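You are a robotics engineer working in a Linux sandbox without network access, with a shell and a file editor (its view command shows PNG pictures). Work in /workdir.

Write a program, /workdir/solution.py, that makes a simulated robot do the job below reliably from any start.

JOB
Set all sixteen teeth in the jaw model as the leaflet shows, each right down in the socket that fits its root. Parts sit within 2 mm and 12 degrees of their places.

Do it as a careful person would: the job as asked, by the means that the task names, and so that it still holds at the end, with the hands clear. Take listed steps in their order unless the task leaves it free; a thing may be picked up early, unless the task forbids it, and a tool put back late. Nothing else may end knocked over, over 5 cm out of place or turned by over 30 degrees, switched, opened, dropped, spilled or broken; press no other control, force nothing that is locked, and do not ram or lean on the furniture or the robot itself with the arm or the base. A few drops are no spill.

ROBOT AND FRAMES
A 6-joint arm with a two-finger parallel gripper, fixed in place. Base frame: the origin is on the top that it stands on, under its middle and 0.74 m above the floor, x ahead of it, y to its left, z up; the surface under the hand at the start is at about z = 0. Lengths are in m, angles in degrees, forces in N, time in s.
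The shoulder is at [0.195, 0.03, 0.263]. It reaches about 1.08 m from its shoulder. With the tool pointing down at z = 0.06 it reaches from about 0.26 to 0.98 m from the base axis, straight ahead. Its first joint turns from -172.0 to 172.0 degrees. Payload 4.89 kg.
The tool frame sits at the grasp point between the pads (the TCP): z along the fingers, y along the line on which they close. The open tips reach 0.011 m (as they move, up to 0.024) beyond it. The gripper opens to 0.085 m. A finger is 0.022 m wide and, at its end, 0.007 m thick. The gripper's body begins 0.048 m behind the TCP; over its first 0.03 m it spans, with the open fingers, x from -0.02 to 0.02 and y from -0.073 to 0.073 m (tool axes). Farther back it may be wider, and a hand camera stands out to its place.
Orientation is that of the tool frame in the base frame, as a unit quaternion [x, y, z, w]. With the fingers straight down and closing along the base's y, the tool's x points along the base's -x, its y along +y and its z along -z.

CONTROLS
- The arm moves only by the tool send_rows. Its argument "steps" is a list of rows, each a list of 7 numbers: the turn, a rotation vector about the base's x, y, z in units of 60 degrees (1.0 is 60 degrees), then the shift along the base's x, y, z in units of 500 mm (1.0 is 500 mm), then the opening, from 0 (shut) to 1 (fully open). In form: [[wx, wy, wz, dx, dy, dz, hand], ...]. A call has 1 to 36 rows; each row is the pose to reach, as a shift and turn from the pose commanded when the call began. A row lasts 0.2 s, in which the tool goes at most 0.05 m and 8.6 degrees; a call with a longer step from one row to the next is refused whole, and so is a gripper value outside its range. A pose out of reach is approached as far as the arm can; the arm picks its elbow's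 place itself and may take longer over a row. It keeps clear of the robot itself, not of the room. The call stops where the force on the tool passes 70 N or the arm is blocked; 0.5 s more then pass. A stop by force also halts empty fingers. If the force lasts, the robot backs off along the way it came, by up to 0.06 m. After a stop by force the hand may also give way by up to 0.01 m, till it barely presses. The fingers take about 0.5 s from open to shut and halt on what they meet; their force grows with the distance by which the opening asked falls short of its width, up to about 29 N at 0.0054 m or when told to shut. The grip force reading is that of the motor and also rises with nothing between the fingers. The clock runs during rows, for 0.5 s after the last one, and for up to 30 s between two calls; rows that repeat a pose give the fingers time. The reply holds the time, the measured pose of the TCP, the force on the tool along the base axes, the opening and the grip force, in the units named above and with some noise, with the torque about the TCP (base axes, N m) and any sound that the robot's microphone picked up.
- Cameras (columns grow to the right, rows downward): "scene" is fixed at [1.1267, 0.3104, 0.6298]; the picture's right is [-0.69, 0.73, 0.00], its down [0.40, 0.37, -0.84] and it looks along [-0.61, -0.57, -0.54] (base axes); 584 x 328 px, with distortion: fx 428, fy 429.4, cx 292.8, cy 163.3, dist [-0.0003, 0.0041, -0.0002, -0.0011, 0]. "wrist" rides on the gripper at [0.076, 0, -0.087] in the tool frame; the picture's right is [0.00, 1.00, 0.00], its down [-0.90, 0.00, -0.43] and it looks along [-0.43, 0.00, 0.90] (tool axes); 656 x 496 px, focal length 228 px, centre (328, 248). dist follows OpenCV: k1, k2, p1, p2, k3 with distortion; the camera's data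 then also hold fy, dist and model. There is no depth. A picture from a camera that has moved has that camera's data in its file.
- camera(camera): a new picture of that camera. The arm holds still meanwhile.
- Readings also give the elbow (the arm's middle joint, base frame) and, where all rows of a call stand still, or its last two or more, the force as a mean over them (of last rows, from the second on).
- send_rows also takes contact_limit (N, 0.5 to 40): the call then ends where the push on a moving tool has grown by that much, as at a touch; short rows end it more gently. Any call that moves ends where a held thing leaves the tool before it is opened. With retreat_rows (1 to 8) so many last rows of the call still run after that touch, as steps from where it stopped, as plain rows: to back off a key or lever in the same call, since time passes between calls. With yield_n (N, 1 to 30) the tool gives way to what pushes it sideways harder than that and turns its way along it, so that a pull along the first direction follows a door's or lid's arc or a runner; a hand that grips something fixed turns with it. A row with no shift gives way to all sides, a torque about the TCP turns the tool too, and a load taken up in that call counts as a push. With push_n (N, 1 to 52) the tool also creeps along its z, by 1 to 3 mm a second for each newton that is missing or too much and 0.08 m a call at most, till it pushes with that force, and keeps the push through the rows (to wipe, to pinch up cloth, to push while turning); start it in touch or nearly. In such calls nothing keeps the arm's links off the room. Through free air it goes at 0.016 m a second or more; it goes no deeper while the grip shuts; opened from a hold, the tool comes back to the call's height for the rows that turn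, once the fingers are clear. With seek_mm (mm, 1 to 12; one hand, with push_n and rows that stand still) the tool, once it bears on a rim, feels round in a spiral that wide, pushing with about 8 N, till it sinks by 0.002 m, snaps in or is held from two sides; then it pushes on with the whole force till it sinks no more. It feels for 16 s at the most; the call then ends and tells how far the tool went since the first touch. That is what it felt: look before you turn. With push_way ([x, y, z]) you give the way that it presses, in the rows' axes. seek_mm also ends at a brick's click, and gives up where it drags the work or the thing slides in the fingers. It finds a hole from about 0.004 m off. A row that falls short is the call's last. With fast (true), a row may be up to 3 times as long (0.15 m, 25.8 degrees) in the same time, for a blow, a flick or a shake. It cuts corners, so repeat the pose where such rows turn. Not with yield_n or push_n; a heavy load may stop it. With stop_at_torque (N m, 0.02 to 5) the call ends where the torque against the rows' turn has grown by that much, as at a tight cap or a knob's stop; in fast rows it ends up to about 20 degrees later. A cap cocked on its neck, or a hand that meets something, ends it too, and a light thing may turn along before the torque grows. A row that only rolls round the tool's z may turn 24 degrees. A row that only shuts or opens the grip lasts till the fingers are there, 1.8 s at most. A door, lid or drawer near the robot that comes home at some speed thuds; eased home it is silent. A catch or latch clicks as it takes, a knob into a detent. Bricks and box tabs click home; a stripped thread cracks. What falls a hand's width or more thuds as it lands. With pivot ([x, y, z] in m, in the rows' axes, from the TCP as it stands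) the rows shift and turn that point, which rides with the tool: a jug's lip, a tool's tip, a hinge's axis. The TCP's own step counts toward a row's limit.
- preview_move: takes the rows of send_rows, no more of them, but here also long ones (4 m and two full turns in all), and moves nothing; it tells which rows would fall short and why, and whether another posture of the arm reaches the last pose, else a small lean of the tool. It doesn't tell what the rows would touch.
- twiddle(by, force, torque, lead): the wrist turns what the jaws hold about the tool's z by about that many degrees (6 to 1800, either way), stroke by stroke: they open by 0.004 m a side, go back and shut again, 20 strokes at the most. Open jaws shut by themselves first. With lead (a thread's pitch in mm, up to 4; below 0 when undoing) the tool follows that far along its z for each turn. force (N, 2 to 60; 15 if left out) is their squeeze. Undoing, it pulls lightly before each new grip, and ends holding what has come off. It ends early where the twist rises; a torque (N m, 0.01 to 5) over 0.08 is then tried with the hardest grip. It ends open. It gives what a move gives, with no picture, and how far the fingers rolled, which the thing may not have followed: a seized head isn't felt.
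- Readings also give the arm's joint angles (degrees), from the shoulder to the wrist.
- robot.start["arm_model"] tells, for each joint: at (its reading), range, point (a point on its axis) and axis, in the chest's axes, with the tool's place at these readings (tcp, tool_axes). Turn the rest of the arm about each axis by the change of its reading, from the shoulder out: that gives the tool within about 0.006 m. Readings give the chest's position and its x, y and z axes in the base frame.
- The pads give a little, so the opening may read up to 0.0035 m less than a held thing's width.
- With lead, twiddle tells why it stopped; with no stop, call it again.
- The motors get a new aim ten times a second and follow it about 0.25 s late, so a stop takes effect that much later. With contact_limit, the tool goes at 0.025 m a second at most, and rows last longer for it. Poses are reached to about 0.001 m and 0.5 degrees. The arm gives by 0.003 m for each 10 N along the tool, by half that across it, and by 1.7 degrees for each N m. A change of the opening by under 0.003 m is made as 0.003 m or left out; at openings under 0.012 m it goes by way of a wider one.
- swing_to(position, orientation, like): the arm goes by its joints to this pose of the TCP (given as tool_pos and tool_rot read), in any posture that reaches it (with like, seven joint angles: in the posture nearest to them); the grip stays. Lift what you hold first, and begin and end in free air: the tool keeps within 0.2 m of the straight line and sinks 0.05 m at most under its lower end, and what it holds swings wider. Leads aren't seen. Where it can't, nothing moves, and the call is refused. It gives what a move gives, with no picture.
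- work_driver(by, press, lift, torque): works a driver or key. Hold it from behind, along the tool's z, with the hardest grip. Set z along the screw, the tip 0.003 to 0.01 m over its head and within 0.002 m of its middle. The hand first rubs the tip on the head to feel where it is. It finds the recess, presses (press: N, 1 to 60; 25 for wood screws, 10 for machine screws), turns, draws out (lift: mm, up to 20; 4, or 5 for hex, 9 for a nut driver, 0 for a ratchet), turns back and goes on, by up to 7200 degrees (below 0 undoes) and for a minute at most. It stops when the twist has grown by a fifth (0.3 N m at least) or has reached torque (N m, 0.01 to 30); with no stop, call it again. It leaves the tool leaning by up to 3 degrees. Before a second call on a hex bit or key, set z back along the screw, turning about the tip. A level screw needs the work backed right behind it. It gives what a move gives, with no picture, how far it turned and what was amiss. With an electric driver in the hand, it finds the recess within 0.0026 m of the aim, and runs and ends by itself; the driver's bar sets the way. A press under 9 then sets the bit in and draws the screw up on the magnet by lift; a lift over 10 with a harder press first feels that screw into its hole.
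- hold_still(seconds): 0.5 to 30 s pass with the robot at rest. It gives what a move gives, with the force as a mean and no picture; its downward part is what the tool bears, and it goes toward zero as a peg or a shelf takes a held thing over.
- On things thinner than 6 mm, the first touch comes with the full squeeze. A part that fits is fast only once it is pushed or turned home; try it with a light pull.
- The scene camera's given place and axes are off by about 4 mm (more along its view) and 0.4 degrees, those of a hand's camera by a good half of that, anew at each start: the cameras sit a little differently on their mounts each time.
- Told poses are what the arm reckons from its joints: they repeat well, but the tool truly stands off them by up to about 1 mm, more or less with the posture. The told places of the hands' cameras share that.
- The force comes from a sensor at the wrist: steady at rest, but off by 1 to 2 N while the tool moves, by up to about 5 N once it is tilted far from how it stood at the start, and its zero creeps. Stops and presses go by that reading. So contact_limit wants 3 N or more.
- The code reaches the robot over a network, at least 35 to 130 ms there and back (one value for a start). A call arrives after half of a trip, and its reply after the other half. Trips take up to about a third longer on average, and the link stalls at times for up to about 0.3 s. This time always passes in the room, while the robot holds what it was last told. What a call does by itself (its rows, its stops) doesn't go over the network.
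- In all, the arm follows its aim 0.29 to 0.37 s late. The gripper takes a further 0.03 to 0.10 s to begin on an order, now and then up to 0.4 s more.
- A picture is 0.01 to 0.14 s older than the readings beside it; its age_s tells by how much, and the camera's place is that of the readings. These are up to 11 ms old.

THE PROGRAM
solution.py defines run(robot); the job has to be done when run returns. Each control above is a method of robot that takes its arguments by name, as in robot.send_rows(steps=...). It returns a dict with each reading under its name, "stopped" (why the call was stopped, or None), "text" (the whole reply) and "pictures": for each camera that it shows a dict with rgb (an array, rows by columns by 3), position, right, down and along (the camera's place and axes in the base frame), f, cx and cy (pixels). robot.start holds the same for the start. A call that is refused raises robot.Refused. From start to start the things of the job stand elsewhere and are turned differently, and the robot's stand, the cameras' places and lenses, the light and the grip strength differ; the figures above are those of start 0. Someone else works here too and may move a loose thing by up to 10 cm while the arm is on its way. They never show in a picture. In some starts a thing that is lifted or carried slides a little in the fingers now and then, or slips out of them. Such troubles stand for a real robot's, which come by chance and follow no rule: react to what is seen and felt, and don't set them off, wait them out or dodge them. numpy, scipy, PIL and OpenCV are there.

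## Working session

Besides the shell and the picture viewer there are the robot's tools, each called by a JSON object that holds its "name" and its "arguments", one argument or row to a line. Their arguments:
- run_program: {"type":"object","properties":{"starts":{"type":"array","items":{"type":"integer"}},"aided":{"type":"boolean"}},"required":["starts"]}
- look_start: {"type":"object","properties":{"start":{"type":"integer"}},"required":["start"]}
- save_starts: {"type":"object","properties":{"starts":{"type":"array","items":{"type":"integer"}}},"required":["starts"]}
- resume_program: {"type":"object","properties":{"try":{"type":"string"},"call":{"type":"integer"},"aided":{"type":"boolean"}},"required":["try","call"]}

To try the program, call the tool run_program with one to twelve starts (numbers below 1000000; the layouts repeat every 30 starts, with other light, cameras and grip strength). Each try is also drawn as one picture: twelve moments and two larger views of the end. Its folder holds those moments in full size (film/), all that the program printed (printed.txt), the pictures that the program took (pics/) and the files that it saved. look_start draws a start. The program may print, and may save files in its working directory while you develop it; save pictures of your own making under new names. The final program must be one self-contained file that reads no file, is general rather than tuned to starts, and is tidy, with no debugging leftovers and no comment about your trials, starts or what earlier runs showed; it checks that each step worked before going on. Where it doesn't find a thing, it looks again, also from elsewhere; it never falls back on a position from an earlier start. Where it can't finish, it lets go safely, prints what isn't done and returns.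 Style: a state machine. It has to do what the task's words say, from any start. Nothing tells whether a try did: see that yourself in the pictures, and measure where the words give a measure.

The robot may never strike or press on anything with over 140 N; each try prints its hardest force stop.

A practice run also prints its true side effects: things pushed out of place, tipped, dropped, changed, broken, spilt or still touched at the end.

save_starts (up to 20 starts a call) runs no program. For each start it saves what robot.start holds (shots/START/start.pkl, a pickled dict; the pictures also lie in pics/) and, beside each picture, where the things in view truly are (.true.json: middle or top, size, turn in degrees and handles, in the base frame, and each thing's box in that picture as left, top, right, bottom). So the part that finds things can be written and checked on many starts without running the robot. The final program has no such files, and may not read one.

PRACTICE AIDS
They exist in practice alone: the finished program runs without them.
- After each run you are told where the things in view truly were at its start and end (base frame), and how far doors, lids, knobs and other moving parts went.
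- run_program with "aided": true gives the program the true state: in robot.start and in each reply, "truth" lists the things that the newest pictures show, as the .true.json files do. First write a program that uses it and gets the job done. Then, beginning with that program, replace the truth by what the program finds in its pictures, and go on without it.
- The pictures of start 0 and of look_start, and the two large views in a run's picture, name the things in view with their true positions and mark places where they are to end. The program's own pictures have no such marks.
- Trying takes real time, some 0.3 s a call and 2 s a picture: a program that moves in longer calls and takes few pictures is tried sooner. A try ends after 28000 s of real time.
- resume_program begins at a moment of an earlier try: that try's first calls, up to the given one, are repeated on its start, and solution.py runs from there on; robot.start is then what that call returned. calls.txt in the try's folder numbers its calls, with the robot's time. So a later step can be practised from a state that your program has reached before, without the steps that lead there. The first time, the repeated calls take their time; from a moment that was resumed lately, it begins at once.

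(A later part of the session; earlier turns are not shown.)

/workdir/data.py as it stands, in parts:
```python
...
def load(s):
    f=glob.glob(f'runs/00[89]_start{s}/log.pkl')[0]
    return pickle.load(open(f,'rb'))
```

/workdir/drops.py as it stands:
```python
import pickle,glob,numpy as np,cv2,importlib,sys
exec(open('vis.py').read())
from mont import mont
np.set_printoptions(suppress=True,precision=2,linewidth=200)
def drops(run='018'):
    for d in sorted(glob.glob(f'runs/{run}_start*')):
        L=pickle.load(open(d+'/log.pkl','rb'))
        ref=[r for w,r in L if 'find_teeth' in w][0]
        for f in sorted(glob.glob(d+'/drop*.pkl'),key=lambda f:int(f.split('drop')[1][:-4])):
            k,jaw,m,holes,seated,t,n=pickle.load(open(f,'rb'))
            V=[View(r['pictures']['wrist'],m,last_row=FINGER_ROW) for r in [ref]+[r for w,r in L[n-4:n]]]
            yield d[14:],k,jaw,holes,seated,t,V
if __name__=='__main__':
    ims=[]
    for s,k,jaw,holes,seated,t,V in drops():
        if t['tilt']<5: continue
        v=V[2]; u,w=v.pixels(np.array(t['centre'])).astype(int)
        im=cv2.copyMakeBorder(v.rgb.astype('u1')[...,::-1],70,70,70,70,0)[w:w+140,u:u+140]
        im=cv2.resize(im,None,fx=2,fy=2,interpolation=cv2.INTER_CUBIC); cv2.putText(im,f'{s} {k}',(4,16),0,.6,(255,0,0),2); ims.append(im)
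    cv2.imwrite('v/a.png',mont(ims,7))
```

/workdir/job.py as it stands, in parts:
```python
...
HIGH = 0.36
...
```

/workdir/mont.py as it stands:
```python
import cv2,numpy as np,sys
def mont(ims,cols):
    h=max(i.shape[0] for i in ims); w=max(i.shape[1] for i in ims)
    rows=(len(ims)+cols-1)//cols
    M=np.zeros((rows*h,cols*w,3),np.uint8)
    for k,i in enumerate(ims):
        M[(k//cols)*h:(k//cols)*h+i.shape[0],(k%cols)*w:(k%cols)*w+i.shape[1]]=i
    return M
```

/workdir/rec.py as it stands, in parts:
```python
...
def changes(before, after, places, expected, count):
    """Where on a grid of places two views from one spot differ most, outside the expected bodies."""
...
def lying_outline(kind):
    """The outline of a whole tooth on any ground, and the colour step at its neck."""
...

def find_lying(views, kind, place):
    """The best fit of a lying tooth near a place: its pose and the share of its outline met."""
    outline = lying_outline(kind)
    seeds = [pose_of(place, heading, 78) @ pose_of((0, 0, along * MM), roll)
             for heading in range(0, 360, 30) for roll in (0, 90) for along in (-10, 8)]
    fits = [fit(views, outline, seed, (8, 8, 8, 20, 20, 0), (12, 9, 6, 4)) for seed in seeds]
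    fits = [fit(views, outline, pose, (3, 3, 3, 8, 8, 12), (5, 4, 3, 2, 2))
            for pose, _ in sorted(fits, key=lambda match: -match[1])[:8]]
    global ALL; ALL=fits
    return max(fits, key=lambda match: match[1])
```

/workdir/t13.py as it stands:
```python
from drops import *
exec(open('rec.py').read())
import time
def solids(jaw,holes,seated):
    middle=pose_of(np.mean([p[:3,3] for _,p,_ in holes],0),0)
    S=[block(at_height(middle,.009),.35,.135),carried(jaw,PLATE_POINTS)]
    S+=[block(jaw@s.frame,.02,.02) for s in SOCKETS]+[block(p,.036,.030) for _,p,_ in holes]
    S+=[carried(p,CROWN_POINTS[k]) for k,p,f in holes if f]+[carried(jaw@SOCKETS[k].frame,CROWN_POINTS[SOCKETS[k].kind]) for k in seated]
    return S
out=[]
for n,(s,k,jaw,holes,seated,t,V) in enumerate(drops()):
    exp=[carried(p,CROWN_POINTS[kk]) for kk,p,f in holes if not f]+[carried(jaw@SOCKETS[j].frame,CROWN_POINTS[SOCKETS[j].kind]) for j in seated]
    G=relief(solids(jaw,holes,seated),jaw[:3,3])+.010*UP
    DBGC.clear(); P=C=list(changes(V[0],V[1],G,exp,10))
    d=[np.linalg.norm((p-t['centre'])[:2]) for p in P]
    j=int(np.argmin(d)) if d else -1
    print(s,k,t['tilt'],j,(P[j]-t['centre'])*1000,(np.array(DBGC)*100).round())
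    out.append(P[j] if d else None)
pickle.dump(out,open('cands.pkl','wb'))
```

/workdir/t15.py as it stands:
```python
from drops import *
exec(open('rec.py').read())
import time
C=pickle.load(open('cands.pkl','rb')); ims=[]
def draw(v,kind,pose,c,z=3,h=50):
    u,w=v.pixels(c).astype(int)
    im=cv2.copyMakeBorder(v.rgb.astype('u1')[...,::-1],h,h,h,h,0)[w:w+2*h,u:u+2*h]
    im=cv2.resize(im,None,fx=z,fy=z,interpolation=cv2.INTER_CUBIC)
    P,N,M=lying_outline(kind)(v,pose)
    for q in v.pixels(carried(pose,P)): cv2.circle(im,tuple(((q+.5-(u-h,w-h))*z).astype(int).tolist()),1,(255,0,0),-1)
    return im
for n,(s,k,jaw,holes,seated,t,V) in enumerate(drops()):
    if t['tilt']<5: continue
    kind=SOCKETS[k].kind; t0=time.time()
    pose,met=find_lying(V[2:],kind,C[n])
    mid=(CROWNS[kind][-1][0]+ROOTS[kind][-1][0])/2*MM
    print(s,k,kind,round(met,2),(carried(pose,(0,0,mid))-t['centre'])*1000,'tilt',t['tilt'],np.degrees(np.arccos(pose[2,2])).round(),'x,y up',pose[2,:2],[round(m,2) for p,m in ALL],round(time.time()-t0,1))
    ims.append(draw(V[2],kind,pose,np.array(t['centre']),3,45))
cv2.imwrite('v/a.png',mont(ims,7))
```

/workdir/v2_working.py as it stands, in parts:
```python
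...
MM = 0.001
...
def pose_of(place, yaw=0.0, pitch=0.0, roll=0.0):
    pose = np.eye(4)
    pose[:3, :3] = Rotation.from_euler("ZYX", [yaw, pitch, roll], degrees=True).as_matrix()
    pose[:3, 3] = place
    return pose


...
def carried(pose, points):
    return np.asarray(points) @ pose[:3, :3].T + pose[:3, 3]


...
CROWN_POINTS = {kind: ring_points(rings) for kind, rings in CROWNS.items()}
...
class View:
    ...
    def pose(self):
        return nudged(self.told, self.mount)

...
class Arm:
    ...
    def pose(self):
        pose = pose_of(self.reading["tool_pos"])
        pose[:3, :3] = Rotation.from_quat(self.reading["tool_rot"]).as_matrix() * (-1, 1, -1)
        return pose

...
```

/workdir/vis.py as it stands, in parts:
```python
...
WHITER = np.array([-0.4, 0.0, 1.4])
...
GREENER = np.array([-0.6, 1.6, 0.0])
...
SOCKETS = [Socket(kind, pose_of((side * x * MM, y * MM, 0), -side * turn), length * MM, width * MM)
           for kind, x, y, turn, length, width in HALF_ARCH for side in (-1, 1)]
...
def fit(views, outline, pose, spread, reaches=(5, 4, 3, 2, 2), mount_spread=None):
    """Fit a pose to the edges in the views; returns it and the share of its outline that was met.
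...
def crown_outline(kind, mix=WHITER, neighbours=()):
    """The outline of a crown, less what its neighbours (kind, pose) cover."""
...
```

View /workdir/v/a.png

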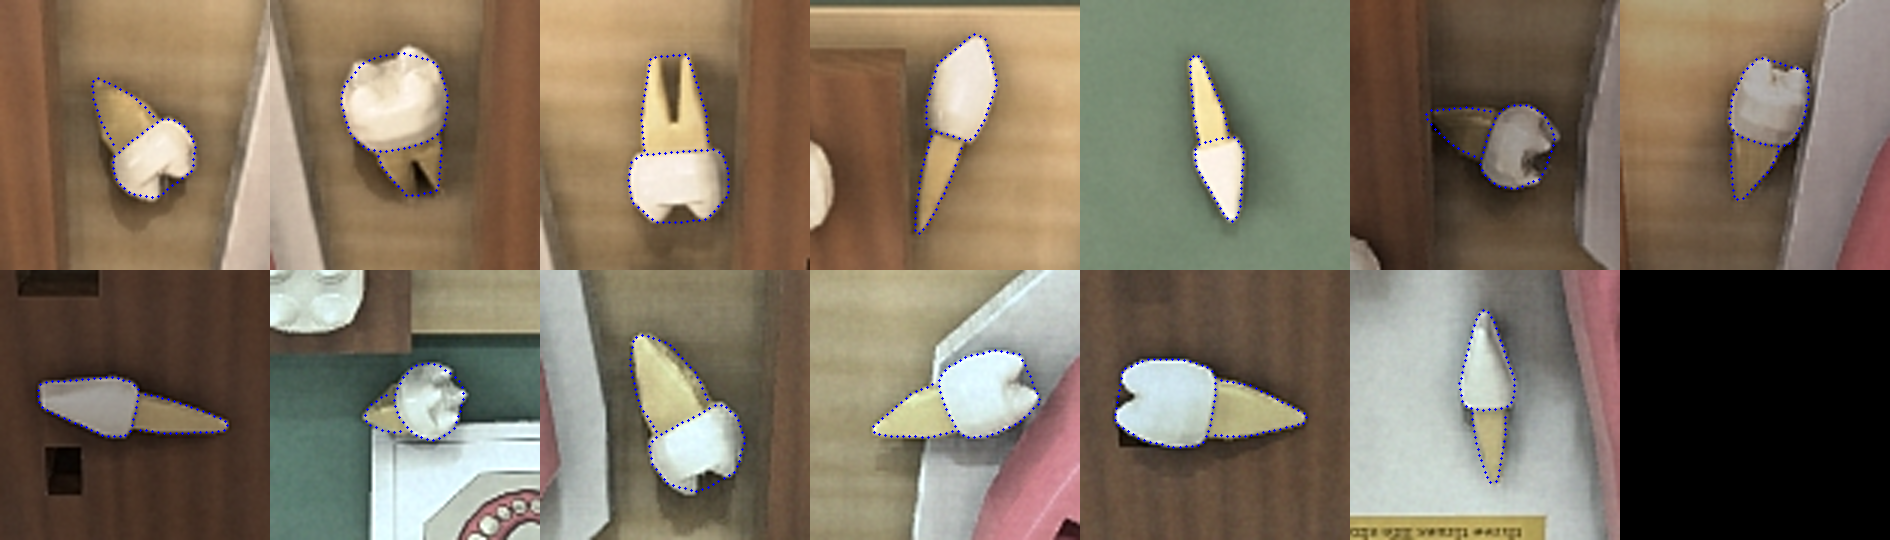

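```bash
cd /workdir && cp job.py job_v2b.py && cp vis.py vis_v2b.py
python - <<'E'
import pickle,numpy as np
C=pickle.load(open('/workdir/runs/018_start2/calls.pkl','rb'))
print([ (round(r['grip_width'],4),r['stopped']) for w,k,r in C if r['grip_width']<.012][:8])
E
cat > t16.py <<'E'
from drops import *
exec(open('rec.py').read())
C=pickle.load(open('cands.pkl','rb'))
for n,(s,k,jaw,holes,seated,t,V) in enumerate(drops()):
    kind=SOCKETS[k].kind; c=np.array(t['centre'])
    seats=[p for _,p,f in holes if not f]+[jaw@SOCKETS[j].frame for j in range(16) if j not in seated]
    near=[p for p in seats if np.linalg.norm((p[:3,3]-c)[:2])<.06]
    nb=[(SOCKETS[j].kind,jaw@SOCKETS[j].frame) for j in seated]
    r=[]
    for mix in (WHITER,GREENER,(WHITER+GREENER)/2):
        f=sorted([(round(float(fit(V[2:],crown_outline(kind,mix,nb),p,(2,2,3,0,0,0),(6,4,3,2))[1]),2),int(np.linalg.norm((p[:3,3]-c)[:2])*1000)) for p in near],reverse=True)
        r.append(f[:2])
    ly=find_lying(V[2:],kind,c+(0,0,.012*(t['tilt']<5)))[1]
    junk=[round(float(find_lying(V[2:],kind,c+d)[1]),2) for d in np.array([(.06,0,0),(-.06,0,0),(0,.06,0)])]
    print(s,k,kind[:3],t['tilt'],r,'lying',round(ly,2),junk)
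E
python t16.py
```

```text
[(0.0, None), (0.0, None), (0.0, None), (0.0, "stopped in row 8: the force on the tool changed by as much as was asked; the commanded pose now lies on the row's line, as far along as the tool got"), (0.0, None), (0.0, None), (0.0, None), (0.0, None)]
2 0 wis 69 [[], [], []] lying 0.85 [0.28, 0.19, 0.25]
2 3 mol 71 [[], [], []] lying 0.72 [0.19, 0.28, 0.27]
2 5 mol 71 [[], [], []] lying 0.77 [0.24, 0.31, 0.26]
2 6 pre 0 [[(1.0, 1)], [(1.0, 1)], [(1.0, 1)]] lying 0.83 [0.29, 0.33, 0.27]
2 9 pre 0 [[(1.0, 0), (0.26, 22)], [(1.0, 0), (0.19, 59)], [(1.0, 0), (0.23, 22)]] lying 0.73 [0.36, 0.45, 0.28]
2 10 can 107 [[(0.67, 44)], [(0.65, 44)], [(0.65, 44)]] lying 0.87 [0.3, 0.61, 0.29]
2 13 inc 83 [[], [], []] lying 0.98 [0.0, 0.0, 0.03]
2 15 inc 0 [[(1.0, 0), (0.39, 58)], [(1.0, 0), (0.41, 58)], [(1.0, 0), (0.38, 58)]] lying 0.42 [0.28, 0.37, 0.43]
2066 0 wis 70 [[], [], []] lying 0.84 [0.3, 0.26, 0.2]
2066 3 mol 0 [[(0.99, 0), (0.19, 35)], [(0.99, 0), (0.14, 35)], [(0.99, 0), (0.2, 35)]] lying 0.74 [0.18, 0.26, 0.32]
2066 5 mol 0 [[(1.0, 0), (0.87, 34)], [(1.0, 0), (0.88, 34)], [(1.0, 0), (0.88, 34)]] lying 0.79 [0.16, 0.23, 0.22]
2066 6 pre 77 [[], [], []] lying 0.85 [0.33, 0.32, 0.23]
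2066 9 pre 0 [[(1.0, 0), (0.47, 51)], [(1.0, 0), (0.49, 51)], [(1.0, 0), (0.49, 51)]] lying 0.71 [0.32, 0.4, 0.27]
2066 10 can 0 [[(1.0, 1)], [(1.0, 1)], [(1.0, 1)]] lying 0.77 [0.24, 0.46, 0.31]
2066 13 inc 0 [[(1.0, 0), (0.37, 42)], [(1.0, 0), (0.35, 42)], [(1.0, 0), (0.3, 42)]] lying 0.9 [0.36, 0.61, 0.41]
2066 15 inc 83 [[(0.18, 59), (0.18, 33)], [(0.18, 33), (0.13, 46)], [(0.2, 33), (0.11, 46)]] lying 1.0 [0.22, 0.42, 0.29]
28 0 wis 70 [[], [], []] lying 0.86 [0.38, 0.32, 0.3]
28 3 mol 76 [[], [], []] lying 0.71 [0.26, 0.32, 0.25]
28 5 mol 0 [[(0.99, 0)], [(0.99, 0)], [(0.99, 0)]] lying 0.87 [0.27, 0.29, 0.21]
28 6 pre 73 [[(0.15, 49), (0.12, 49)], [(0.21, 49), (0.13, 49)], [(0.12, 49), (0.11, 49)]] lying 0.88 [0.38, 0.32, 0.25]
28 9 pre 77 [[(0.17, 22), (0.11, 55)], [(0.17, 22), (0.0, 55)], [(0.15, 22), (0.04, 55)]] lying 0.95 [0.26, 0.31, 0.21]
28 10 can 0 [[(1.0, 0)], [(1.0, 0)], [(1.0, 0)]] lying 0.84 [0.22, 0.45, 0.35]
28 13 inc 0 [[(0.99, 0), (0.3, 18)], [(0.99, 0), (0.29, 41)], [(0.99, 0), (0.29, 18)]] lying 0.5 [0.34, 0.56, 0.42]
28 15 inc 83 [[(0.25, 54)], [(0.22, 54)], [(0.21, 54)]] lying 0.83 [0.44, 0.37, 0.36]
```

```bash
cd /workdir && python - <<'E'
s=open('rec.py').read()
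s=s[:s.index('def find_lying')]+'''def find_lying(views, kind, place, crowns):
    """The best fit of a lying tooth near a place, clear of known crowns: its pose and the share met."""
    def best(fits, count):
        apart = [(pose, met) for pose, met in fits if pose[2, 2] < 0.7 and all(
            np.linalg.norm(carried(pose, (0, 0, 0.012)) - crown.mean(0)) > 0.015 for crown in crowns)]
        return sorted(apart, key=lambda match: -match[1])[:count] or [(fits[0][0], 0.0)]

    outline = lying_outline(kind)
    seeds = [pose_of(place, heading, 78) @ pose_of((0, 0, along * MM), roll)
             for heading in range(0, 360, 24) for roll in (0, 90) for along in (-12, 0, 12)]
    rough = best([fit(views, outline, seed, (8, 8, 8, 20, 20, 0), (12, 9, 6, 4)) for seed in seeds], 12)
    return best([fit(views, outline, pose, (3, 3, 3, 8, 8, 12)) for pose, _ in rough], 1)[0]
'''
open('rec.py','w').write(s)
E
cat > t16.py <<'E'
from drops import *
exec(open('rec.py').read())
C=pickle.load(open('cands.pkl','rb'))
for n,(s,k,jaw,holes,seated,t,V) in enumerate(drops()):
    kind=SOCKETS[k].kind; c=np.array(t['centre'])
    crowns=[carried(p,CROWN_POINTS[kk]) for kk,p,f in holes if f]+[carried(jaw@SOCKETS[j].frame,CROWN_POINTS[SOCKETS[j].kind]) for j in seated]
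    ly=find_lying(V[2:],kind,C[n] if t['tilt']>5 else c+(0,0,.012),crowns)[1]
    junk=[round(float(find_lying(V[2:],kind,c+d,crowns)[1]),2) for d in np.array([(.06,0,0),(-.06,0,0),(0,.06,0),(0,-.04,0.01),(.03,.03,.01)])]
    print(s,k,kind[:3],t['tilt'],'lying',round(ly,2),junk)
E
time python t16.py
```

```text
2 0 wis 69 lying 0.85 [0.3, 0.2, 0.25, 0.32, 0.31]
2 3 mol 71 lying 0.67 [0.22, 0.3, 0.27, 0.31, 0.27]
2 5 mol 71 lying 0.77 [0.24, 0.3, 0.29, 0.41, 0.3]
2 6 pre 0 lying 0.49 [0.31, 0.5, 0.26, 0.4, 0.32]
2 9 pre 0 lying 0.47 [0.36, 0.44, 0.29, 0.41, 0.27]
2 10 can 107 lying 0.86 [0.37, 0.31, 0.3, 0.39, 0.34]
2 13 inc 83 lying 0.98 [0.0, 0.0, 0.0, 0.64, 0.24]
2 15 inc 0 lying 0.46 [0.29, 0.31, 0.41, 0.33, 0.28]
2066 0 wis 70 lying 0.83 [0.29, 0.25, 0.21, 0.33, 0.34]
2066 3 mol 0 lying 0.62 [0.17, 0.25, 0.33, 0.37, 0.2]
2066 5 mol 0 lying 0.6 [0.21, 0.26, 0.26, 0.68, 0.3]
2066 6 pre 77 lying 0.84 [0.33, 0.32, 0.23, 0.49, 0.45]
2066 9 pre 0 lying 0.51 [0.33, 0.38, 0.25, 0.46, 0.28]
2066 10 can 0 lying 0.75 [0.27, 0.51, 0.31, 0.41, 0.23]
2066 13 inc 0 lying 0.58 [0.37, 0.38, 0.42, 0.36, 0.33]
2066 15 inc 83 lying 1.0 [0.23, 0.43, 0.35, 0.42, 0.38]
28 0 wis 70 lying 0.86 [0.42, 0.33, 0.33, 0.75, 0.47]
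28 3 mol 76 lying 0.71 [0.27, 0.31, 0.26, 0.4, 0.25]
28 5 mol 0 lying 0.73 [0.29, 0.31, 0.21, 0.34, 0.36]
28 6 pre 73 lying 0.88 [0.36, 0.37, 0.26, 0.42, 0.38]
28 9 pre 77 lying 0.96 [0.27, 0.32, 0.25, 0.53, 0.3]
28 10 can 0 lying 0.53 [0.2, 0.46, 0.23, 0.34, 0.13]
28 13 inc 0 lying 0.46 [0.37, 0.41, 0.43, 0.41, 0.33]
28 15 inc 83 lying 0.82 [0.36, 0.36, 0.34, 0.62, 0.35]
real	3m7.722s
user	3m5.591s
sys	0m0.175s
```

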